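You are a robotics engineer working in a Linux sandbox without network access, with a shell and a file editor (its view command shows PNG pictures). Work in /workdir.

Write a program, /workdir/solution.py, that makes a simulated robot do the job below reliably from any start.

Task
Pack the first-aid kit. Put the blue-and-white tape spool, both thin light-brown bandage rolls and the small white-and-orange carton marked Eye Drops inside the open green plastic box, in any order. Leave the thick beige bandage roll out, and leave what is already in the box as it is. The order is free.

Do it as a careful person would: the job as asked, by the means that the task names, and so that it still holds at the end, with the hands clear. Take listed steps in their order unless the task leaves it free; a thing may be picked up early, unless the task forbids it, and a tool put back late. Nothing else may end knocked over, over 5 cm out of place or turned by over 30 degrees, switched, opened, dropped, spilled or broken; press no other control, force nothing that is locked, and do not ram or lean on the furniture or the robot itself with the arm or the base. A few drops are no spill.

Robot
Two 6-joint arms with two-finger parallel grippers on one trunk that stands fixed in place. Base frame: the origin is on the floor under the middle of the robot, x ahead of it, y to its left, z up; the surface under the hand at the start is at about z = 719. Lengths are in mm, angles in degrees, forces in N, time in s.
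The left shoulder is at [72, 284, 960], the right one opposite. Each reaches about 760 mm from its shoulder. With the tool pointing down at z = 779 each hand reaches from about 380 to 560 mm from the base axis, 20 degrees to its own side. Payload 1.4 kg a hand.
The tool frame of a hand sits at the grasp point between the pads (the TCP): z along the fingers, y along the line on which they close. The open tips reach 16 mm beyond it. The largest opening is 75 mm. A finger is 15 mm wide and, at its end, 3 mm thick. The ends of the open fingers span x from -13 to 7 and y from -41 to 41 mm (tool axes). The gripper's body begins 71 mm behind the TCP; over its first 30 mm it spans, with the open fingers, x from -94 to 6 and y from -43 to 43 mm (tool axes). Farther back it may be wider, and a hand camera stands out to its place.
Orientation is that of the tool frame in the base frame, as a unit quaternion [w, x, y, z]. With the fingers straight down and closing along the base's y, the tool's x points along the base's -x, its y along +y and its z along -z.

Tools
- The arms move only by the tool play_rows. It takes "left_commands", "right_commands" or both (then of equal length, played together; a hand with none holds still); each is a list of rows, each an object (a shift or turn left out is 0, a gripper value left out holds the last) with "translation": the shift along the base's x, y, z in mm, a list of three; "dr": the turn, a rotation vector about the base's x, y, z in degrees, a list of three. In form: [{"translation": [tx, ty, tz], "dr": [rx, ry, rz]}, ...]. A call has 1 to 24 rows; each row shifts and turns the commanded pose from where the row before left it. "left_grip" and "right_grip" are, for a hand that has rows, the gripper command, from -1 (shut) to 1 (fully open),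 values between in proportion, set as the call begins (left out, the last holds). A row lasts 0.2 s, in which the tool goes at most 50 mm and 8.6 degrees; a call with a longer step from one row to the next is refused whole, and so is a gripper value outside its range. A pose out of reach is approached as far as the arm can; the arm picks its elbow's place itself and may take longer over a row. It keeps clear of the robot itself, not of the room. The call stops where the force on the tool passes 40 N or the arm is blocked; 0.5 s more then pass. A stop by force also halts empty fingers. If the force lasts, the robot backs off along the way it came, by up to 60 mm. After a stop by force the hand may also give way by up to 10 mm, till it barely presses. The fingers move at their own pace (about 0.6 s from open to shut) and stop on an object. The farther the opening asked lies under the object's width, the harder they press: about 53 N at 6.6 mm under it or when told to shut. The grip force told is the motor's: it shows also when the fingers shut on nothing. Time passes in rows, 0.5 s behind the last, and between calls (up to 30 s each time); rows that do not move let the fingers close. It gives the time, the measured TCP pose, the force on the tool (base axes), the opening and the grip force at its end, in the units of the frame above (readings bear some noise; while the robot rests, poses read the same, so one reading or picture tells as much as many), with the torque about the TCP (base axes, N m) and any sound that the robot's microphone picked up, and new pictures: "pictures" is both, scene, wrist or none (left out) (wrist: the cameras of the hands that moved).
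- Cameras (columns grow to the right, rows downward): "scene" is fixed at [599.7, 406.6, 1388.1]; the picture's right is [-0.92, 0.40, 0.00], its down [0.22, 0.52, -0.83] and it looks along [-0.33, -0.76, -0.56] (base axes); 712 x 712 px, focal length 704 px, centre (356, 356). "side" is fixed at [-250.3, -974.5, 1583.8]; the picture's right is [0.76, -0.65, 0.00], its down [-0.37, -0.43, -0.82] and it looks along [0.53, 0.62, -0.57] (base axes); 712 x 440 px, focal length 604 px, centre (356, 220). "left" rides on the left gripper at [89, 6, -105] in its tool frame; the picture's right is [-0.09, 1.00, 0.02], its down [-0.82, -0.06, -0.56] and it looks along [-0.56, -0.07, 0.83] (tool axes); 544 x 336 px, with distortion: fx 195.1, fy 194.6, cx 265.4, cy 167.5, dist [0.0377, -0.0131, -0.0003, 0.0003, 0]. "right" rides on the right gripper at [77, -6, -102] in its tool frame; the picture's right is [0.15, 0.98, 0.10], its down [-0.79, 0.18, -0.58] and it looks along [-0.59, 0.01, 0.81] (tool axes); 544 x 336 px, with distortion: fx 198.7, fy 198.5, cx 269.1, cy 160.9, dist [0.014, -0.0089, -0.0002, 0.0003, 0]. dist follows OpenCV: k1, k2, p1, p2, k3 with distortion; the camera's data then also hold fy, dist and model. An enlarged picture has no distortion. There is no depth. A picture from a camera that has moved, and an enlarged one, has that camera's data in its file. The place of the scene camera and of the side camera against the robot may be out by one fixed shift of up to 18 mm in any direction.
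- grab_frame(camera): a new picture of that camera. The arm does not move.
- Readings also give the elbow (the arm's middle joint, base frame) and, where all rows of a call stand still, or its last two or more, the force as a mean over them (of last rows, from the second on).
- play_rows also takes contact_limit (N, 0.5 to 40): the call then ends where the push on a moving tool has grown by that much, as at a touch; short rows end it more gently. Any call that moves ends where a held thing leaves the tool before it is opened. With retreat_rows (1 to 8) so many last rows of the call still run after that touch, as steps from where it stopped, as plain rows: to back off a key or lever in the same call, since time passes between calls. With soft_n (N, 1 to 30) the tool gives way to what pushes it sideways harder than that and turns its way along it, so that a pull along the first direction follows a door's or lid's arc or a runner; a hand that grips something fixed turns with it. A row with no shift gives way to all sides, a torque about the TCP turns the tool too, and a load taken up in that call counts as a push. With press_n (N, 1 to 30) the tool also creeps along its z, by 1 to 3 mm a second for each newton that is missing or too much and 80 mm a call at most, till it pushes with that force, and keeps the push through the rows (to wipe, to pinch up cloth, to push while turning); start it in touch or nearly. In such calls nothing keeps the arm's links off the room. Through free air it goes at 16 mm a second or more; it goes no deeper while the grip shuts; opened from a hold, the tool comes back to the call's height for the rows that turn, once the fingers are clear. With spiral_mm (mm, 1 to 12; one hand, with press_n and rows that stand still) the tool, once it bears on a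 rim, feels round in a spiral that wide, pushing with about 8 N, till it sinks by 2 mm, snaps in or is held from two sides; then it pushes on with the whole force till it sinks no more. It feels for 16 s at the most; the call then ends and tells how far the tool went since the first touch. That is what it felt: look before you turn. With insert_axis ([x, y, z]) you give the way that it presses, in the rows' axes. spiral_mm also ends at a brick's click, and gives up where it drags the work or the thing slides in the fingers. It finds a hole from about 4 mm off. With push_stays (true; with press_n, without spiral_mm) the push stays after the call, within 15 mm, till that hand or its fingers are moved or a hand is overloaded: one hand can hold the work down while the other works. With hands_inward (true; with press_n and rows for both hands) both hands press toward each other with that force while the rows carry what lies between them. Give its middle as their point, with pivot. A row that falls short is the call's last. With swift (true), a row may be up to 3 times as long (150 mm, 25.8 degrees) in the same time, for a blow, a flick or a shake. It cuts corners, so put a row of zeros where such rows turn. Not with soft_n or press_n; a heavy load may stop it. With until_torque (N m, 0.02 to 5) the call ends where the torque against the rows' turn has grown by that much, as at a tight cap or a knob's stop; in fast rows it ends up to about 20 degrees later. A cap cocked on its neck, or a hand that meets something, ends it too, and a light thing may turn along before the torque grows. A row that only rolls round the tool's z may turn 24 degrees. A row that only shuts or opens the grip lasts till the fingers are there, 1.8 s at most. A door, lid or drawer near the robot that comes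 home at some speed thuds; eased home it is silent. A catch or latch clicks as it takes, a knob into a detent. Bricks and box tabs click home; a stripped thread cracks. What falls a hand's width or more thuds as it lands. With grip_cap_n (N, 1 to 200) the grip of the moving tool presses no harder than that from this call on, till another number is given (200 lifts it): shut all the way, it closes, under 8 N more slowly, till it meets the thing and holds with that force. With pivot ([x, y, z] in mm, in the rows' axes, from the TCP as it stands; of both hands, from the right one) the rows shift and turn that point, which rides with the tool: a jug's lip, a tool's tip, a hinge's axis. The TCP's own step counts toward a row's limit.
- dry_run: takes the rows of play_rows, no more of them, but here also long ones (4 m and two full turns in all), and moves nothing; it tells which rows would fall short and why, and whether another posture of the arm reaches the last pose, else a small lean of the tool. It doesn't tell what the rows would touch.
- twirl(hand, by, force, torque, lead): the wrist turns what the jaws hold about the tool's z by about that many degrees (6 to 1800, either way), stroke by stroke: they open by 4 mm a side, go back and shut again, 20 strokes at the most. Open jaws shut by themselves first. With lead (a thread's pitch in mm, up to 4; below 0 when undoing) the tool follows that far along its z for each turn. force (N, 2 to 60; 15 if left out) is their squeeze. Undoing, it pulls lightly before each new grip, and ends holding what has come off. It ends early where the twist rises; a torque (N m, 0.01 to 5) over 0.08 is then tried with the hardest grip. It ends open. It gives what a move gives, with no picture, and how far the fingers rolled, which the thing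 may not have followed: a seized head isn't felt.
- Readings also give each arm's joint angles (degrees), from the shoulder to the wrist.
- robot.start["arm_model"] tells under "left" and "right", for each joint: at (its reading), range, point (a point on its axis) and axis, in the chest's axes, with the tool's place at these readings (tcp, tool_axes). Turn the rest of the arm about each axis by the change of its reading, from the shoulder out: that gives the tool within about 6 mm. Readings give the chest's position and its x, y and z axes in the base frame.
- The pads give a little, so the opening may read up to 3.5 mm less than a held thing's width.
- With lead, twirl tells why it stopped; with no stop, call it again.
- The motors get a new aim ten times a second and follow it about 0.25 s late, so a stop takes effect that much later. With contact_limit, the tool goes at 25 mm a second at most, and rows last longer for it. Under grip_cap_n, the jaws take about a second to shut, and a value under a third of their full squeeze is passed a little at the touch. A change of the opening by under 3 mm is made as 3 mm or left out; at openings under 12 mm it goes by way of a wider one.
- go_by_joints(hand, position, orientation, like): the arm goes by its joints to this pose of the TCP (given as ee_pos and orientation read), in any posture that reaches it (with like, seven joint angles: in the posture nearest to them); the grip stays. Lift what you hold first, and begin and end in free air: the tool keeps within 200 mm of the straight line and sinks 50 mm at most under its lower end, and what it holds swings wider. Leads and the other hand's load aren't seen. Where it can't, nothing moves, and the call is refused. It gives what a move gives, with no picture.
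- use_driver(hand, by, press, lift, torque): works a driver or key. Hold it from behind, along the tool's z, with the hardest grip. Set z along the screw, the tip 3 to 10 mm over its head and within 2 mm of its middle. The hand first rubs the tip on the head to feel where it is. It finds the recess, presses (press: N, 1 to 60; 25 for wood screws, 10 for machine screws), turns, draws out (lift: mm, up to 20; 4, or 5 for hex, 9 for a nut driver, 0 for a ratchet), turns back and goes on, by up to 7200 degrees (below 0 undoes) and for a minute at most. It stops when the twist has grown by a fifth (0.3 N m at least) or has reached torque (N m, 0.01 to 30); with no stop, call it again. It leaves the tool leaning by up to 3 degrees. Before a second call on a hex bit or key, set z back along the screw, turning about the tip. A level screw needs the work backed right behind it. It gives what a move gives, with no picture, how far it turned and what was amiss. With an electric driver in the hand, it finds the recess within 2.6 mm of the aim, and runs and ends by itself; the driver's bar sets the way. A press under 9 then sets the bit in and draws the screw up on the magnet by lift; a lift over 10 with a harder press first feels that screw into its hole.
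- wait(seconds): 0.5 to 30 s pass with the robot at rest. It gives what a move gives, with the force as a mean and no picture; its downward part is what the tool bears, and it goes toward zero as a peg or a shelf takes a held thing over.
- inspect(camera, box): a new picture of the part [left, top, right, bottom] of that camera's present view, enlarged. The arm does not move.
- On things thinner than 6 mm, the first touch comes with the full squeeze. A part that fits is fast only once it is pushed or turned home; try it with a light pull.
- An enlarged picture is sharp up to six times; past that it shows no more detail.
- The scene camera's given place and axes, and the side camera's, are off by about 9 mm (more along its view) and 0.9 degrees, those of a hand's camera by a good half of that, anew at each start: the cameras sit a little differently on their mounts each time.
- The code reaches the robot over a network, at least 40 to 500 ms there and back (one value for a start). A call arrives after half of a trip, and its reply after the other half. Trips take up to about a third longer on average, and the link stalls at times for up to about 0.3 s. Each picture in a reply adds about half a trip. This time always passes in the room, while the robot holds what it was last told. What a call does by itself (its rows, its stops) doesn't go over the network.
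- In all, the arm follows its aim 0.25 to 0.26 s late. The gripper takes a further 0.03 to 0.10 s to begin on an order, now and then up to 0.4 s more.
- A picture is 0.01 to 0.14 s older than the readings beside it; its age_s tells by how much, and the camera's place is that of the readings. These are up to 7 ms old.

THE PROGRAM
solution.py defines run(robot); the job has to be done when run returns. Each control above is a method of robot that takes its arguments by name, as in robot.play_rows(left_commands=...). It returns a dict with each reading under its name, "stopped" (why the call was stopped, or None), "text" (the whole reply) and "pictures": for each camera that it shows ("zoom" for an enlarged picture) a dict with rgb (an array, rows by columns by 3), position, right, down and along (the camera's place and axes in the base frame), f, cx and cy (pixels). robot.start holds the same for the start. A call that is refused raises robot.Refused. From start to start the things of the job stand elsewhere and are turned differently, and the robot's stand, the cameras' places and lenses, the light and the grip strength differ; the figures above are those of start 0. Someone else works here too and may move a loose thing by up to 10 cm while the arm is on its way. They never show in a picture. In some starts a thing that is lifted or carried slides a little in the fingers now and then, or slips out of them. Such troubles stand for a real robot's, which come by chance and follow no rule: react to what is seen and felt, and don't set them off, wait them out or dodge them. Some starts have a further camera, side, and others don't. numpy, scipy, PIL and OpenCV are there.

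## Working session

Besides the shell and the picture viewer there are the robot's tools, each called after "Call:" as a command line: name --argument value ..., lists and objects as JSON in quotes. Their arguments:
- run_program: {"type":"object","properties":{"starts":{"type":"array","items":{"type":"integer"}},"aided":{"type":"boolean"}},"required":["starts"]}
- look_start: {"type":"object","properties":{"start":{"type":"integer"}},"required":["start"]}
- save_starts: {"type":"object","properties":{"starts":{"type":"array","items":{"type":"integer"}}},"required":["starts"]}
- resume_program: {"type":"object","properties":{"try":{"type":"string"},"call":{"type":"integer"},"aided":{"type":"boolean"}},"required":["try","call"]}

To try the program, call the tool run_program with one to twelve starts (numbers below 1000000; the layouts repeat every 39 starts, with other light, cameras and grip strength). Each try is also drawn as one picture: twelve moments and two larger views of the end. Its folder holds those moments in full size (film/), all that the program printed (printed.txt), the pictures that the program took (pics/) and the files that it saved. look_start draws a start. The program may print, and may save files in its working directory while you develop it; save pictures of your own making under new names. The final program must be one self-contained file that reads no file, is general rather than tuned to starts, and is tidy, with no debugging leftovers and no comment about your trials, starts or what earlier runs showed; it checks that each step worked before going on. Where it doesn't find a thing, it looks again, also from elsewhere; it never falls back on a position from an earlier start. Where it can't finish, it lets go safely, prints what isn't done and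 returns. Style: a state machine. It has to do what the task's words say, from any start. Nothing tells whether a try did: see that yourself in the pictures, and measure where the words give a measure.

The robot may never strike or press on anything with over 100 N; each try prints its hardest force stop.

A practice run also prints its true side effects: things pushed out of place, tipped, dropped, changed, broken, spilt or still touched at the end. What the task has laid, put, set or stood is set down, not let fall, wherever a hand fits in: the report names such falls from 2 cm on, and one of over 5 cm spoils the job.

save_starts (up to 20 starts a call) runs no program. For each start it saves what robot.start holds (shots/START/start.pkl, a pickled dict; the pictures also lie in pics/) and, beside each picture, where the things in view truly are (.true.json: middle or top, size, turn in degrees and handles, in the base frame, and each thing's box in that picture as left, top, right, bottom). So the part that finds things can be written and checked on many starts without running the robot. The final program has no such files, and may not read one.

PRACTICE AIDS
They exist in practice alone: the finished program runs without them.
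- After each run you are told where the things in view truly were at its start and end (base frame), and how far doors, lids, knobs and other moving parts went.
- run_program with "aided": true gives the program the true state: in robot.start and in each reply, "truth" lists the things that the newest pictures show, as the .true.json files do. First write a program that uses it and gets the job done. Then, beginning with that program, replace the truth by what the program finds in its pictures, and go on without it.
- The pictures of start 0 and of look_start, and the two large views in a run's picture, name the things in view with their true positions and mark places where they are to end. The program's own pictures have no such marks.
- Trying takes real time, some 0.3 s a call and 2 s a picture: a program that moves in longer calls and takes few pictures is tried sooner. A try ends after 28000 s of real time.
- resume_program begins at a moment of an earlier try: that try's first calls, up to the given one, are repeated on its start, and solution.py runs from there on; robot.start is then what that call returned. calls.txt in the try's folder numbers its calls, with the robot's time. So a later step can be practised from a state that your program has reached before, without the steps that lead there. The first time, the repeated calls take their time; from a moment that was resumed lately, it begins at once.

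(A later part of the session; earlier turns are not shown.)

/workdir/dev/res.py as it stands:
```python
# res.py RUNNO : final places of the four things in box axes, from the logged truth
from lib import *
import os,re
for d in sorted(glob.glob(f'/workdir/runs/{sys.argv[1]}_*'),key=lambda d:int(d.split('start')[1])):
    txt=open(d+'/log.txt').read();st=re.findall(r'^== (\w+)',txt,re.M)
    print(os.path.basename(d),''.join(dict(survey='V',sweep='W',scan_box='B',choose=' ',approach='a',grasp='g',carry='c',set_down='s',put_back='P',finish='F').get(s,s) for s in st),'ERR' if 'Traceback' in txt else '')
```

Call:
run_program --starts '[13,15,1,2,3,5,6,7]' --aided true

```text
start 13: the program ran to its end; ended at 354 s after 190 calls; force stops 0; side effects: none; picture: runs/011_start13/film.png
truly, at the start (base frame, mm): tape spool middle [706.0, -255.0, 734.0], turned 135.0 degrees; first-aid box middle [640.0, -372.0, 758.0], turned -135.0 degrees; bandage roll middle [581.0, -133.0, 734.0]; bandage roll middle [527.0, -226.0, 733.0]; eye drop carton middle [357.0, -7.0, 736.0], turned 172.0 degrees; plaster pack middle [480.0, -387.0, 727.0], turned -149.0 degrees; tablet strip middle [485.0, -397.0, 735.0], turned -149.0 degrees; antiseptic bottle middle [582.0, -314.0, 737.0], turned -45.0 degrees; ointment tube middle [529.0, -449.0, 727.0], turned -39.0 degrees; bottle cap middle [612.0, -283.0, 737.0], turned -45.0 degrees; tube cap middle [504.0, -480.0, 732.0], turned -39.0 degrees; medicine spoon middle [581.0, -388.0, 728.0], turned -133.0 degrees; short tablet strip middle [637.0, -288.0, 740.0], turned 45.0 degrees; cut tablet strip middle [626.0, -316.0, 727.0], turned -135.0 degrees; vitamin strip middle [614.0, -366.0, 727.0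], turned -134.0 degrees; tablet strip middle [642.0, -210.0, 724.0], turned -41.0 degrees
truly, at the end (base frame, mm): tape spool middle [609.0, -341.0, 752.0], turned 128.0 degrees; first-aid box middle [645.0, -377.0, 758.0], turned -133.0 degrees; bandage roll middle [619.0, -394.0, 742.0]; bandage roll middle [688.0, -431.0, 740.0]; eye drop carton middle [667.0, -366.0, 769.0], turned 143.0 degrees; plaster pack middle [480.0, -387.0, 727.0], turned -149.0 degrees; tablet strip middle [485.0, -397.0, 735.0], turned -149.0 degrees; antiseptic bottle middle [587.0, -321.0, 737.0], turned -43.0 degrees; ointment tube middle [529.0, -449.0, 727.0], turned -39.0 degrees; tube cap middle [504.0, -480.0, 732.0], turned -39.0 degrees; bottle cap middle [616.0, -289.0, 737.0], turned -43.0 degrees; medicine spoon middle [587.0, -395.0, 728.0], turned -135.0 degrees; short tablet strip middle [640.0, -293.0, 740.0], turned 46.0 degrees; tablet strip middle [642.0, -210.0, 724.0], turned -41.0 degrees; vitamin strip middle [623.0, -372.0, 727.0], turned -133.0 degrees; crepe bandage middle [572.0, -479.0, 743.0]

start 15: the program ran to its end; ended at 497 s after 231 calls; force stops 0; side effects: none; picture: runs/011_start15/film.png
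truly, at the start (base frame, mm): tape spool middle [741.0, -122.0, 733.0], turned -131.0 degrees; first-aid box middle [659.0, -261.0, 757.0], turned -128.0 degrees; bandage roll middle [572.0, -31.0, 732.0]; bandage roll middle [530.0, -130.0, 731.0]; eye drop carton middle [447.0, -57.0, 735.0], turned 51.0 degrees; tablet strip middle [506.0, -306.0, 733.0], turned -154.0 degrees; plaster pack middle [502.0, -296.0, 725.0], turned -154.0 degrees; tube cap middle [538.0, -385.0, 730.0], turned -32.0 degrees; antiseptic bottle middle [595.0, -211.0, 735.0], turned -38.0 degrees; ointment tube middle [558.0, -352.0, 725.0], turned -32.0 degrees; medicine spoon middle [603.0, -284.0, 726.0], turned -126.0 degrees; bottle cap middle [621.0, -177.0, 735.0], turned -38.0 degrees; crepe bandage middle [605.0, -376.0, 741.0]; vitamin strip middle [633.0, -258.0, 726.0], turned -127.0 degrees; cut tablet strip middle [638.0, -208.0, 725.0], turned -128.0 degrees; short tablet strip middle [646.0, -178.0, 738.0], turned 52.0 degrees
truly, at the end (base frame, mm): tape spool middle [741.0, -122.0, 733.0], turned -131.0 degrees; first-aid box middle [659.0, -261.0, 757.0], turned -128.0 degrees; bandage roll middle [633.0, -276.0, 741.0]; bandage roll middle [710.0, -319.0, 738.0]; eye drop carton middle [683.0, -243.0, 768.0], turned -25.0 degrees; tablet strip middle [506.0, -306.0, 733.0], turned -154.0 degrees; plaster pack middle [502.0, -296.0, 725.0], turned -154.0 degrees; tube cap middle [538.0, -385.0, 730.0], turned -32.0 degrees; antiseptic bottle middle [595.0, -210.0, 735.0], turned -38.0 degrees; ointment tube middle [558.0, -352.0, 725.0], turned -32.0 degrees; medicine spoon middle [602.0, -285.0, 726.0], turned -125.0 degrees; bottle cap middle [621.0,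 -176.0, 735.0], turned -38.0 degrees; vitamin strip middle [625.0, -272.0, 726.0], turned -121.0 degrees; crepe bandage middle [605.0, -376.0, 741.0]; cut tablet strip middle [638.0, -207.0, 725.0], turned -128.0 degrees; short tablet strip middle [646.0, -177.0, 738.0], turned 52.0 degrees
Not packed: 1 x tape spool

start 1: the program ran to its end; ended at 372 s after 213 calls; force stops 0; side effects: none; picture: runs/011_start1/film.png
truly, at the start (base frame, mm): tape spool middle [685.0, -350.0, 736.0], turned 135.0 degrees; first-aid box middle [587.0, -453.0, 760.0], turned -138.0 degrees; bandage roll middle [542.0, -211.0, 736.0]; bandage roll middle [483.0, -301.0, 735.0]; eye drop carton middle [254.0, -202.0, 738.0], turned 16.0 degrees; plaster pack middle [426.0, -469.0, 729.0], turned -127.0 degrees; tablet strip middle [434.0, -476.0, 737.0], turned -127.0 degrees; antiseptic bottle middle [532.0, -392.0, 739.0], turned -48.0 degrees; left bench drawer middle [187.0, -330.0, 594.0], slid to 0.0 (shut 0.0, open 330.0); tube cap middle [445.0, -553.0, 734.0], turned -42.0 degrees; ointment tube middle [471.0, -524.0, 729.0], turned -42.0 degrees; bottle cap middle [564.0, -363.0, 738.0], turned -48.0 degrees; medicine spoon middle [528.0, -465.0, 730.0], turned -137.0 degrees; short tablet strip middle [589.0, -369.0, 742.0], turned 41.0 degrees; cut tablet strip middle [576.0, -397.0, 729.0], turned -138.0 degrees; vitamin strip middle [562.0, -446.0, 729.0], turned -137.0 degrees
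truly, at the end (base frame, mm): tape spool middle [644.0, -516.0, 746.0], turned 180.0 degrees; first-aid box middle [586.0, -453.0, 760.0], turned -138.0 degrees; bandage roll middle [552.0, -439.0, 745.0]; bandage roll middle [602.0, -517.0, 742.0]; eye drop carton middle [612.0, -427.0, 772.0], turned -44.0 degrees; plaster pack middle [426.0, -469.0, 729.0], turned -127.0 degrees; tablet strip middle [434.0, -476.0, 737.0], turned -127.0 degrees; antiseptic bottle middle [532.0, -392.0, 739.0], turned -48.0 degrees; left bench drawer middle [187.0, -330.0, 594.0], slid to 0.0 (shut 0.0, open 330.0); tube cap middle [445.0, -553.0, 734.0], turned -42.0 degrees; ointment tube middle [471.0, -524.0, 729.0], turned -42.0 degrees; bottle cap middle [564.0, -363.0, 738.0], turned -48.0 degrees; medicine spoon middle [527.0, -465.0, 730.0], turned -137.0 degrees; short tablet strip middle [589.0, -369.0, 742.0], turned 41.0 degrees; cut tablet strip middle [576.0, -397.0, 729.0], turned -138.0 degrees; vitamin strip middle [561.0, -446.0, 729.0], turned -137.0 degrees
truly, parts that move: left bench drawer slides from 0 (shut) to 330 (open) mm: 0 at the start, 0 to 0 on the way, 0 at the end

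start 2: the program ran to its end; ended at 419 s after 199 calls; force stops 0; side effects: none; picture: runs/011_start2/film.png
truly, at the start (base frame, mm): tape spool middle [340.0, 92.0, 741.0], turned 174.0 degrees; first-aid box middle [478.0, 13.0, 765.0], turned -38.0 degrees; bandage roll middle [247.0, -74.0, 740.0]; bandage roll middle [346.0, -117.0, 739.0]; eye drop carton middle [236.0, -338.0, 743.0], turned 17.0 degrees; tablet strip middle [316.0, -5.0, 730.0], turned 56.0 degrees; cotton wool wad middle [389.0, 35.0, 736.0]; short tablet strip middle [395.0, 0.0, 747.0], turned 142.0 degrees; bottle cap middle [393.0, -25.0, 743.0], turned 52.0 degrees; cotton bud pouch middle [416.0, 139.0, 735.0]; cut tablet strip middle [424.0, -8.0, 733.0], turned -38.0 degrees; antiseptic bottle middle [427.0, -51.0, 743.0], turned 52.0 degrees; antiseptic bottle middle [470.0, 58.0, 746.0], turned -37.0 degrees; plaster pack middle [513.0, -148.0, 733.0], turned -63.0 degrees; tablet strip middle [523.0, -143.0, 741.0], turned -62.0 degrees; vitamin strip middle [475.0, -13.0, 734.0], turned -37.0 degrees
truly, at the end (base frame, mm): tape spool middle [439.0, -47.0, 768.0], turned -177.0 degrees; first-aid box middle [478.0, 13.0, 765.0], turned -38.0 degrees; bandage roll middle [498.0, -17.0, 745.0]; bandage roll middle [536.0, 45.0, 747.0]; eye drop carton middle [469.0, 2.0, 767.0], turned -30.0 degrees; antiseptic bottle middle [428.0, -51.0, 743.0], turned 52.0 degrees; cotton bud pouch middle [416.0, 139.0, 735.0]; bottle cap middle [394.0, -24.0, 743.0], turned 52.0 degrees; plaster pack middle [513.0, -148.0, 733.0], turned -63.0 degrees; tablet strip middle [523.0, -143.0, 741.0], turned -62.0 degrees; short tablet strip middle [394.0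, 0.0, 747.0], turned 143.0 degrees; tablet strip middle [316.0, -5.0, 730.0], turned 56.0 degrees; cut tablet strip middle [422.0, -7.0, 733.0], turned -37.0 degrees; foil tablet strip middle [476.0, 197.0, 731.0], turned -40.0 degrees; cotton wool wad middle [389.0, 35.0, 736.0]; vitamin strip middle [470.0, -9.0, 734.0], turned -34.0 degrees
truly, parts that move: left bench drawer slides from 0 (shut) to 330 (open) mm: 0 at the start, 0 to 0 on the way, 0 at the end

start 3: the program ran to its end; ended at 372 s after 189 calls; force stops 0; side effects: none; picture: runs/011_start3/film.png
truly, at the start (base frame, mm): tape spool middle [655.0, -240.0, 742.0], turned -15.0 degrees; first-aid box middle [570.0, -387.0, 766.0], turned -135.0 degrees; bandage roll middle [514.0, -147.0, 741.0]; bandage roll middle [459.0, -239.0, 740.0]; eye drop carton middle [374.0, -228.0, 744.0], turned 32.0 degrees; tablet strip middle [416.0, -406.0, 742.0], turned -146.0 degrees; plaster pack middle [410.0, -397.0, 734.0], turned -146.0 degrees; antiseptic bottle middle [513.0, -328.0, 744.0], turned -45.0 degrees; tube cap middle [433.0, -493.0, 740.0], turned -40.0 degrees; ointment tube middle [458.0, -463.0, 734.0], turned -40.0 degrees; bottle cap middle [544.0, -298.0, 744.0], turned -45.0 degrees; medicine spoon middle [512.0, -402.0, 735.0], turned -134.0 degrees; vitamin strip middle [545.0, -380.0, 735.0], turned -135.0 degrees; short tablet strip middle [568.0, -302.0, 748.0], turned 44.0 degrees; cut tablet strip middle [557.0, -331.0, 734.0], turned -135.0 degrees; crepe bandage middle [502.0, -493.0, 750.0]
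truly, at the end (base frame, mm): tape spool middle [503.0, -328.0, 769.0], turned -55.0 degrees; first-aid box middle [570.0, -387.0, 766.0], turned -135.0 degrees; bandage roll middle [540.0, -377.0, 750.0]; bandage roll middle [607.0, -447.0, 748.0]; eye drop carton middle [597.0, -377.0, 777.0], turned -44.0 degrees; tablet strip middle [416.0, -406.0, 742.0], turned -146.0 degrees; plaster pack middle [410.0, -397.0, 734.0], turned -146.0 degrees; antiseptic bottle middle [513.0, -328.0, 744.0], turned -45.0 degrees; tube cap middle [433.0, -493.0, 740.0], turned -40.0 degrees; ointment tube middle [458.0, -463.0, 734.0], turned -40.0 degrees; bottle cap middle [543.0, -297.0, 744.0], turned -45.0 degrees; medicine spoon middle [512.0, -402.0, 735.0], turned -134.0 degrees; short tablet strip middle [569.0, -302.0, 748.0], turned 44.0 degrees; vitamin strip middle [547.0, -381.0, 735.0], turned -134.0 degrees; cut tablet strip middle [557.0, -331.0, 734.0], turned -135.0 degrees; crepe bandage middle [502.0, -493.0, 750.0]

start 5: the program ran to its end; ended at 354 s after 191 calls; force stops 0; side effects: none; picture: runs/011_start5/film.png
truly, at the start (base frame, mm): tape spool middle [668.0, -245.0, 738.0], turned -164.0 degrees; first-aid box middle [591.0, -375.0, 762.0], turned -133.0 degrees; bandage roll middle [525.0, -137.0, 737.0]; bandage roll middle [474.0, -231.0, 737.0]; eye drop carton middle [354.0, -253.0, 740.0], turned -36.0 degrees; tablet strip middle [440.0, -402.0, 738.0], turned -144.0 degrees; plaster pack middle [434.0, -393.0, 730.0], turned -144.0 degrees; antiseptic bottle middle [532.0, -318.0, 740.0], turned -43.0 degrees; tube cap middle [458.0, -486.0, 736.0], turned -37.0 degrees; ointment tube middle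 [482.0, -455.0, 731.0], turned -37.0 degrees; medicine spoon middle [533.0, -392.0, 731.0], turned -132.0 degrees; bottle cap middle [561.0, -287.0, 740.0], turned -43.0 degrees; crepe bandage middle [527.0, -484.0, 747.0]; vitamin strip middle [565.0, -369.0, 731.0], turned -132.0 degrees; cut tablet strip middle [575.0, -319.0, 730.0], turned -133.0 degrees; short tablet strip middle [586.0, -290.0, 744.0], turned 46.0 degrees
truly, at the end (base frame, mm): tape spool middle [535.0, -325.0, 765.0], turned -171.0 degrees; first-aid box middle [593.0, -372.0, 762.0], turned -133.0 degrees; bandage roll middle [565.0, -370.0, 746.0]; bandage roll middle [638.0, -427.0, 744.0]; eye drop carton middle [621.0, -357.0, 773.0], turned -40.0 degrees; tablet strip middle [440.0, -402.0, 738.0], turned -144.0 degrees; plaster pack middle [434.0, -393.0, 730.0], turned -144.0 degrees; antiseptic bottle middle [534.0, -316.0, 740.0], turned -43.0 degrees; tube cap middle [458.0, -486.0, 736.0], turned -37.0 degrees; ointment tube middle [482.0, -455.0, 731.0], turned -37.0 degrees; medicine spoon middle [535.0, -390.0, 731.0], turned -132.0 degrees; bottle cap middle [563.0, -285.0, 740.0], turned -43.0 degrees; crepe bandage middle [527.0, -484.0, 747.0]; vitamin strip middle [569.0, -368.0, 731.0], turned -133.0 degrees; cut tablet strip middle [577.0, -317.0, 730.0], turned -133.0 degrees; empty foil wrapper middle [572.0, -399.0, 734.0], its own corners [[555.0, -371.0, 734.0], [540.0, -398.0, 734.0], [588.0, -426.0, 730.0], [605.0, -400.0, 730.0]], 100% lying open

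start 6: the program ran to its end; ended at 440 s after 197 calls; force stops 0; side effects: none; picture: runs/011_start6/film.png
truly, at the start (base frame, mm): tape spool middle [692.0, -308.0, 731.0], turned 138.0 degrees; first-aid box middle [605.0, -428.0, 755.0], turned -138.0 degrees; bandage roll middle [560.0, -186.0, 731.0]; bandage roll middle [501.0, -276.0, 730.0]; eye drop carton middle [506.0, -161.0, 733.0], turned 177.0 degrees; tablet strip middle [449.0, -440.0, 732.0], turned -136.0 degrees; plaster pack middle [442.0, -432.0, 724.0], turned -137.0 degrees; tube cap middle [464.0, -528.0, 729.0], turned -42.0 degrees; ointment tube middle [490.0, -499.0, 724.0], turned -42.0 degrees; antiseptic bottle middle [551.0, -367.0, 734.0], turned -48.0 degrees; medicine spoon middle [546.0, -441.0, 725.0], turned -136.0 degrees; crepe bandage middle [532.0, -531.0, 740.0]; bottle cap middle [583.0, -338.0, 734.0], turned -48.0 degrees; vitamin strip middle [580.0, -421.0, 724.0], turned -137.0 degrees; empty foil wrapper middle [584.0, -451.0, 728.0], its own corners [[568.0, -423.0, 727.0], [552.0, -449.0, 728.0], [601.0, -479.0, 727.0], [617.0, -453.0, 727.0]], 100% lying open; cut tablet strip middle [594.0, -371.0, 724.0], turned -138.0 degrees
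truly, at the end (base frame, mm): tape spool middle [542.0, -363.0, 759.0], turned 142.0 degrees; first-aid box middle [605.0, -427.0, 755.0], turned -137.0 degrees; bandage roll middle [580.0, -435.0, 740.0]; bandage roll middle [643.0, -488.0, 738.0]; eye drop carton middle [633.0, -416.0, 767.0], turned 145.0 degrees; tablet strip middle [449.0, -440.0, 732.0], turned -136.0 degrees; plaster pack middle [442.0, -432.0, 724.0], turned -137.0 degrees; tube cap middle [464.0, -528.0, 729.0], turned -42.0 degrees; ointment tube middle [490.0, -499.0, 724.0], turned -42.0 degrees; antiseptic bottle middle [550.0, -366.0, 734.0], turned -47.0 degrees; medicine spoon middle [546.0, -440.0, 725.0], turned -136.0 degrees; crepe bandage middle [532.0, -531.0, 740.0]; bottle cap middle [581.0, -337.0, 734.0], turned -47.0 degrees; vitamin strip middle [581.0, -420.0, 724.0], turned -137.0 degrees; cut tablet strip middle [593.0, -371.0, 724.0], turned -137.0 degrees; empty foil wrapper middle [585.0, -451.0, 727.0], its own corners [[569.0, -422.0, 727.0], [552.0, -448.0, 728.0], [601.0, -479.0, 726.0], [618.0, -453.0, 726.0]], 100% lying open

start 7: the program ran to its end; ended at 382 s after 192 calls; force stops 0; side effects: medicine spoon tipped; picture: runs/011_start7/film.png
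truly, at the start (base frame, mm): tape spool middle [662.0, -241.0, 729.0], turned 42.0 degrees; first-aid box middle [598.0, -379.0, 753.0], turned -132.0 degrees; bandage roll middle [528.0, -142.0, 729.0]; bandage roll middle [479.0, -238.0, 728.0]; eye drop carton middle [313.0, -28.0, 731.0], turned 38.0 degrees; tablet strip middle [449.0, -413.0, 730.0], turned -127.0 degrees; plaster pack middle [441.0, -406.0, 722.0], turned -127.0 degrees; antiseptic bottle middle [538.0, -323.0, 732.0], turned -42.0 degrees; ointment tube middle [491.0, -461.0, 722.0], turned -36.0 degrees; tube cap middle [468.0, -493.0, 727.0], turned -36.0 degrees; short tablet strip middle [591.0, -295.0, 735.0], turned 47.0 degrees; medicine spoon middle [541.0, -397.0, 723.0], turned -131.0 degrees; cut tablet strip middle [581.0, -324.0, 722.0], turned -132.0 degrees; vitamin strip middle [572.0, -374.0, 722.0], turned -131.0 degrees; tablet strip middle [592.0, -216.0, 719.0], turned -38.0 degrees; empty foil wrapper middle [580.0, -404.0, 726.0], its own corners [[560.0, -377.0, 725.0], [547.0, -405.0, 726.0], [599.0, -430.0, 725.0], [613.0, -402.0, 725.0]], 100% lying open
truly, at the end (base frame, mm): tape spool middle [529.0, -326.0, 757.0], turned 33.0 degrees; first-aid box middle [598.0, -379.0, 753.0], turned -132.0 degrees; bandage roll middle [562.0, -387.0, 737.0]; bandage roll middle [633.0, -436.0, 735.0]; eye drop carton middle [634.0, -376.0, 765.0], turned -31.0 degrees; tablet strip middle [449.0, -413.0, 730.0], turned -127.0 degrees; plaster pack middle [441.0, -406.0, 722.0], turned -127.0 degrees; antiseptic bottle middle [536.0, -325.0, 732.0], turned -42.0 degrees; ointment tube middle [491.0, -461.0, 722.0], turned -36.0 degrees; tube cap middle [468.0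, -493.0, 727.0], turned -36.0 degrees; short tablet strip middle [591.0, -295.0, 735.0], turned 48.0 degrees; cut tablet strip middle [581.0, -323.0, 722.0], turned -132.0 degrees; vitamin strip middle [572.0, -373.0, 722.0], turned -131.0 degrees; tablet strip middle [592.0, -216.0, 719.0], turned -38.0 degrees; empty foil wrapper middle [578.0, -399.0, 726.0], its own corners [[554.0, -377.0, 725.0], [548.0, -406.0, 730.0], [602.0, -421.0, 725.0], [610.0, -392.0, 732.0]], 100% lying open; crepe bandage middle [536.0, -489.0, 738.0]
```

```bash
cd /workdir; python dev/res.py 011; grep -h STOP runs/011_*/log.txt | cut -c1-300
```

```text
011_start1 VB agcsB agcsB agcsB agcscsccsB V F 
011_start2 VB agcsB agcsB agcsB a a V agcsB V F 
011_start3 VB agcsB agcsB agcsB agcsB V F 
011_start5 VBB agcsB agcsB agcsB agcsB V F 
011_start6 VB agcsB aagcsB agcsB agcsB V F 
011_start7 VB aagcsB agcsB aagcsB agcsB V a F 
011_start13 VBB agcsB agcsB agcsB agcsB V F 
011_start15 VB agcsB agcsB agcsB a V a W a a V a W a V a W a V a W F 
```

```bash
cd /workdir && ls && ls src dev runs && wc -l src/* && cat src/f_job.py
```

```text
dev
pics
runs
shots
solution.py
src
start0
view
dev:
brief.sh
build.sh
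e1.py
e10.py
e11.py
e12.py
e13.py
e14.py
e15.py
e16.py
e2.py
e3.py
e4.py
e5.py
e6.py
e7.py
e8.py
e9.py
ed.py
kin.py
lib.py
mont.py
rel.py
res.py
show.py
summ.py
t1.py
t10.py
t2.py
t3.py
t4.py
t5.py
t6.py
t7.py
t8.py
t9.py
tr.py
vis0.py

runs:
002_start0
003_start8
004_start0
004_start11
004_start2
004_start4
004_start5
004_start8
006_start0
007_start13
007_start17
007_start4
007_start8
008_start13
008_start4
008_start8
009_start13
010_start13
010_start4
011_start1
011_start13
011_start15
011_start2
011_start3
011_start5
011_start6
011_start7

src:
a_geometry.py
b_vision.py
c_things.py
d_arm.py
e_plan.py
f_job.py
z_debug.py
  116 src/a_geometry.py
  110 src/b_vision.py
  181 src/c_things.py
  219 src/d_arm.py
  258 src/e_plan.py
  327 src/f_job.py
   40 src/z_debug.py
 1251 total
# ---------------------------------------------------------------- the job

NOMINAL_TABLE = np.array([450.0, 0, 719])
ORBITS = ((8, 0), (0, -12), (-8, 0))
LIKELY = 0.33       # score from which a find is worth a closer look
SURE = 0.55         # score from which the hand camera's find is trusted
BOX_SURE = 0.4      # share of the box's lip that must fit the picture
MOST_TRIES = 8      # attempts and searches for one thing
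MOST_STEPS = 250


class State(Enum):
    SURVEY = auto()
    SWEEP = auto()
    SCAN_BOX = auto()
    CHOOSE = auto()
    APPROACH = auto()
    GRASP = auto()
    CARRY = auto()
    SET_DOWN = auto()
    PUT_BACK = auto()
    FINISH = auto()


class Packing:
    """The state machine. Each state is the method of the same name, which returns the next state."""

    def __init__(self, robot):
        self.robot = robot
        self.arm, self.idle = Arm(robot, "right"), Arm(robot, "left")
        self.box = None             # level pose of the box
        self.contents = None
        self.viewpoints = []        # tool poses from which the box is scanned
        self.leads = []             # things seen outside the box, still to be looked at closely
        self.missing = {kind: kind.count for kind in KINDS}
        self.tries = dict.fromkeys(KINDS, 0)
        self.visits = Counter()     # how often each state was entered since a thing was last chosen
        self.searches = 0
        self.carried = False        # whether the chosen thing has been lifted, and so may be in the box
        self.room = {}              # stance -> its resting places in the box, and the cost of each pitch of the fingers
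        self.thing = self.neighbours = self.hold = self.target = None

    def run(self):
        state = State.SURVEY
        for _ in range(MOST_STEPS):
            if state is State.FINISH:
                break
            self.visits[state] += 1
            state = getattr(self, state.name.lower())()
        self.finish()

    # ---- helpers

    def over(self, tool):
        """The tool pose, raised or lowered to where a held thing clears the box."""
        return self.arm.within_reach(Pose(np.r_[tool.p[:2], self.box.p[2] + CARRY_HEIGHT], tool.R), LONGEST_STRETCH - 3)

    def travel(self, goal):
        """Rise clear of the box, then go to the goal."""
        under = self.box.p[2] + CARRY_HEIGHT - self.arm.aim.p[2]
        return (under < 15 or self.arm.lift(under)) and self.arm.move(goal)

    def holding(self):
        return self.arm.opening > 0.5 * self.thing.stance.size[1]

    def table_view(self, view, box):
        view.hide(box.carry(LIP))
        view.balance(bare_table(box))
        return view

    def loose_things(self, view, box, kind, centre, radius, height_slack):
        finds = find_things(view, kind, np.r_[centre[:2], box.p[2]], radius, height_slack)
        return [thing for thing in finds if thing.score > LIKELY and beyond_wall(box.local(thing.pose.p)) > 5]

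    def add_lead(self, thing):
        for lead in self.leads:
            if lead.kind is thing.kind and length(lead.pose.p - thing.pose.p) < 30:
                lead.score = max(lead.score, thing.score) + 0.1
                return
        self.leads.append(thing)

    def try_again(self):
        self.tries[self.thing.kind] += 1
        self.add_lead(self.thing)
        return State.CHOOSE

    def room_for(self, stance):
        if stance not in self.room:
            places = self.contents.resting_places(stance)
            costs = np.array([plan_set_down(self.arm, self.box, self.contents, stance, places, grip_pose(pitch), [0])[1]
                              for pitch in PITCHES])
            self.room[stance] = places, np.minimum((costs + 0.05 * (PITCHES[:, None] - PITCHES) ** 2).min(1), 300)
            self.note("pitch costs", costs.round())  #DBG
        return self.room[stance]

    def plan(self):
        """Choose how to grip the thing, keeping near the last choice; tell whether there is a way."""
        like = self.hold and self.hold.tool
        holds = [plan_grasp(self.arm, self.box, way, self.neighbours, self.room_for(way.stance)[1], like)
                 for way in self.thing.ways()]
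        self.hold = min(filter(None, holds), key=lambda hold: hold.cost, default=None)
        if self.hold:
            self.thing = self.hold.thing
        self.note("grasp", self.hold and (round(self.hold.cost), self.thing.stance.size[1], 180 - to_rotvec(self.hold.grip.R)[1].round() % 360, self.hold.tool.p, self.arm.posture(self.hold.tool)[1:5].round()))  #DBG
        return self.hold is not None

    # ---- states

    def survey(self):
        """Find the box and the things with the fixed cameras; after the first time, with the arm out of the way."""
        pictures = {name: self.robot.start["pictures"].get(name) for name in ("scene", "side")}
        pictures = {name: picture for name, picture in pictures.items() if picture}
        if self.box or self.visits[State.SURVEY] > 1:
            if self.box:
                self.travel(self.arm.home)
            pictures = {name: self.robot.grab_frame(camera=name)["pictures"][name] for name in pictures}
        views = [View(picture) for picture in pictures.values()]
        finds = [(view, *find_box(view, NOMINAL_TABLE, 700, [30, 30, 1, 1, 1, 10])) for view in views]
        finds = [(view, box.level(), support) for view, box, support in finds if support > 0.75 * BOX_SURE]
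        if not finds:
            return State.SWEEP
        self.box = self.box or max(finds, key=lambda find: find[2])[1]
        self.leads = []
        for view, box, _ in finds:
            self.table_view(view, box)
            for kind in KINDS:
                for thing in self.loose_things(view, box, kind, box.carry(np.array([0, -170.0, 0])), 450, 1):
                    thing.pose = thing.pose.shifted(self.box.p - box.p)
                    self.add_lead(thing)
        if self.contents:
            return State.CHOOSE
        self.idle.move(plan_parking(self.idle, self.box))
        return State.SCAN_BOX

    def sweep(self):
        """Look the table over with the hand camera."""
        self.leads = [lead for lead in self.leads if lead.score > SURE]
        for centre in self.box.carry(turn("Z", np.arange(120, 421, 60)) @ [220, 0, 0] - [0, 190, 0]):
            for pose in plan_views(self.arm, self.box, patch(120, 120, 40).reshape(-1, 3) + centre, 320, [(0, 0)]):
                self.travel(pose)
                view = self.table_view(self.arm.look(), self.box)
                for kind in filter(self.missing.get, KINDS):
                    for thing in self.loose_things(view, self.box, kind, centre, 200, 4):
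                        self.add_lead(thing)
        return State.CHOOSE

    def scan_box(self):
        """Measure the box and its contents with the hand camera, and see whether the carried thing has joined them."""
        arm, sightings = self.arm, []
        if self.visits[State.SCAN_BOX] > 6:
            return State.FINISH
        self.viewpoints = self.viewpoints or plan_views(arm, self.box, self.box.carry(INSIDE), 280, ORBITS)
        for pose in self.viewpoints:
            self.travel(pose)
            arm.open(FULL_OPENING)
            view = arm.look()
            box, support = find_box(view, self.box.p, 200, [30, 30, 10, 4, 4, 10])
            self.note("scan", support, box and (box.p, to_rotvec(box.R @ self.box.R.T)))  #DBG
            if support > BOX_SURE and length(box.p - self.box.p) > 25:
                self.relocate(box.level())
                self.viewpoints = []
                return State.SCAN_BOX
            if support > BOX_SURE:
                sightings.append((view, box))
                tool = arm.read
        if len(sightings) < 2:
            return State.SCAN_BOX
        axes = Rotation.from_matrix([box.R for _, box in sightings]).mean().as_matrix()
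        sightings = [(view, fit_box(view, Pose(box.p, axes), [20, 20, 20, 0.1, 0.1, 0.3], (8, 4, 4))[0])
                     for view, box in sightings]
        seen = arm.leaned(tool, 1).inverse() @ sightings[-1][1]
        arm.lean += turn("Z", -heading(tool.p - arm.base)) @ np.degrees(np.cross(axes[:, 2], UP))
        self.relocate((arm.leaned(tool, 1) @ seen).level())
        self.contents = self.contents or Contents(sightings)
        gain = self.contents.update(sightings)
        self.room = {}
        self.note("gain", gain)  #DBG
        if self.carried and gain > 0.4 * self.thing.stance.size[:2].prod():
            self.count_packed()
        elif self.carried:
            self.carried = False
            return self.try_again()
        return State.CHOOSE

    def count_packed(self):
        self.missing[self.thing.kind] = max(self.missing[self.thing.kind] - 1, 0)
        self.tries[self.thing.kind] = self.searches = 0
        self.carried = False

    def relocate(self, box):
        if not self.contents:
            for lead in self.leads:
                lead.pose = lead.pose.shifted(box.p - self.box.p)
        self.box = box

    def choose(self):
        """Pick the next lead, or search for one. When all is packed, one more survey shows if anything is left."""
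        leads = [lead for lead in self.leads if lead.score > (LIKELY if self.searches and self.missing[lead.kind] else SURE)]
        kinds = [kind for kind in KINDS if self.tries[kind] < MOST_TRIES
                 and (self.missing[kind] or any(lead.kind is kind and lead.score > SURE + 0.15 for lead in leads))]
        if not kinds:
            self.searches += 1
            return State.SURVEY if self.searches == 1 else State.FINISH
        kind = min(kinds, key=lambda kind: self.tries[kind] // 4)
        leads = [lead for lead in leads if lead.kind is kind]
        if not leads:
            self.tries[kind] += 1
            self.searches += 1
            return State.SURVEY if self.searches % 2 else State.SWEEP
        self.thing = max(leads, key=lambda lead: lead.score)
        self.leads.remove(self.thing)
        self.visits.clear()
        self.neighbours, self.hold = [], None
        return State.APPROACH

    def approach(self):
        """Hover over the thing and find it with the hand camera, till the hand is over the place where it is."""
        if self.visits[State.APPROACH] > 6 or not self.plan():
            return State.CHOOSE
        above, old = self.over(self.hold.tool), self.thing
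        self.travel(above)
        self.arm.open(FULL_OPENING)
        view = self.table_view(self.arm.look(), self.box)
        finds = [thing for kind in KINDS for thing in self.loose_things(view, self.box, kind, old.pose.p, 140, 4)]
        self.note("finds", [(t.kind.name[0], round(t.score, 2), t.pose.p, heading(t.pose.R[:, 0]).round()) for t in finds if t.kind is old.kind])  #DBG
        finds = [thing for thing in finds if thing.score > SURE]
        alike = [thing for thing in finds if thing.kind is old.kind]
        if not alike:
            return State.CHOOSE
        self.thing = max(alike, key=lambda thing: thing.score - length(thing.pose.p - old.pose.p) / 400)
        self.neighbours = [thing for thing in finds if length(thing.pose.p - self.thing.pose.p) > 24]
        if not self.plan():
            return State.CHOOSE
        off = above.inverse() @ self.over(self.hold.tool)
        return State.GRASP if length(off.p) < 20 and length(to_rotvec(off.R)) < 15 else State.APPROACH

    def grasp(self):
        """Look once more from just over the thing, lower the open fingers round it and shut them."""
        arm, thing, planned = self.arm, self.thing, self.hold.tool
        if not arm.hover(planned, thing.stance.size[2] + 16):
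            return self.try_again()
        pose, support = refine(self.table_view(arm.look(), self.box), thing)
        self.note("refine", support, thing.pose.local(pose.p), to_rotvec(thing.pose.R.T @ pose.R))  #DBG
        if support > 0.45 and length(pose.p - thing.pose.p) < 12:
            thing.pose = pose
        elif self.visits[State.GRASP] == 1:
            return State.APPROACH
        if not self.plan() or length(to_rotvec(self.hold.tool.R @ planned.R.T)) > 20:
            return State.APPROACH
        tool = self.hold.tool
        arm.open(approach_opening(thing.stance))
        if arm.trim(tool):
            arm.lower(tool, 0, 9)
        self.note("at grasp", arm.read.p - tool.p)  #DBG
        arm.look()  #DBG
        if length(arm.read.p - tool.p) > 9:
            return self.try_again()
        arm.close(thing.kind.squeeze)
        if abs(arm.opening + 2 - thing.stance.size[1]) > 6:
            arm.open(max(approach_opening(thing.stance), arm.opening + 12))
            return self.try_again()
        self.carried = True
        self.leads = [lead for lead in self.leads if length(lead.pose.p - thing.pose.p) > 25]
        return State.CARRY

    def carry(self):
        """Take the thing over its place in the box, and see that the box is still where it was."""
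        stance, grip = self.thing.stance, self.hold.grip
        self.target, cost = plan_set_down(self.arm, self.box, self.contents, stance, self.room_for(stance)[0], grip, span(30, 6))
        if self.target is None or self.visits[State.CARRY] > 4:
            return State.PUT_BACK
        self.note("set down", cost, (self.target @ grip.inverse()).p, Rotation.from_matrix((self.target @ grip.inverse()).R).as_euler("ZXY", True).round(), self.arm.posture(self.box @ self.target)[1:5].round())  #DBG
        arrived = self.travel(self.over(self.box @ self.target))
        if not self.holding():
            return State.SCAN_BOX
        if not arrived:
            return State.CARRY
        view = self.arm.look()
        view.hide((self.arm.pose @ grip.inverse()).carry(1.1 * stance.body()))
        box, support = fit_box(view, self.box, [10, 10, 4, 1, 1, 3], (14, 8, 4, 4))
        self.note("refit", support, box.p - self.box.p, to_rotvec(box.R @ self.box.R.T))  #DBG
        if support < BOX_SURE:
            box, support = find_box(view, self.box.p, 200, [30, 30, 4, 1, 1, 10])
        moved = support > BOX_SURE and length(box.carry(self.target.p) - self.box.carry(self.target.p)) > 20
        if support > BOX_SURE:
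            self.box = box.level().shifted(box.carry(self.target.p) - box.level().carry(self.target.p))
        if moved:
            self.viewpoints = []
        return State.CARRY if moved else State.SET_DOWN

    def set_down(self):
        """Lower the thing till something bears it, and let go."""
        arm, tool = self.arm, self.box @ self.target
        if arm.hover(tool, self.over(tool).p[2] - tool.p[2] - 24) and arm.lower(tool, 10, 12):
            arm.lower(tool, -35, 5)
        self.note("touch", arm.slack, arm.read.p - tool.p)  #DBG
        arm.look()  #DBG
        if not self.holding():
            return State.SCAN_BOX
        if arm.read.p[2] > tool.p[2] + 22:
            return State.CARRY
        self.contents.record(self.thing.stance, self.box.inverse() @ arm.pose @ self.hold.grip.inverse())
        self.let_go()
        self.count_packed()
        return State.SCAN_BOX

    def let_go(self):
        self.arm.lift(8)
        self.arm.open(self.thing.stance.size[1] + 10)

    def put_back(self):
        """Set a thing that can't be packed down where it was taken from."""
        self.travel(self.over(self.hold.tool))
        self.arm.hover(self.hold.tool, 40)
        self.arm.lower(self.hold.tool, -20, 5)
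        self.let_go()
        return State.SCAN_BOX

    def finish(self):
        if self.box:
            self.travel(self.arm.home)
        for kind in filter(self.missing.get, KINDS):
            print(f"Not packed: {self.missing[kind]} x {kind.name}")


def run(robot):
    Packing(robot).run()
```

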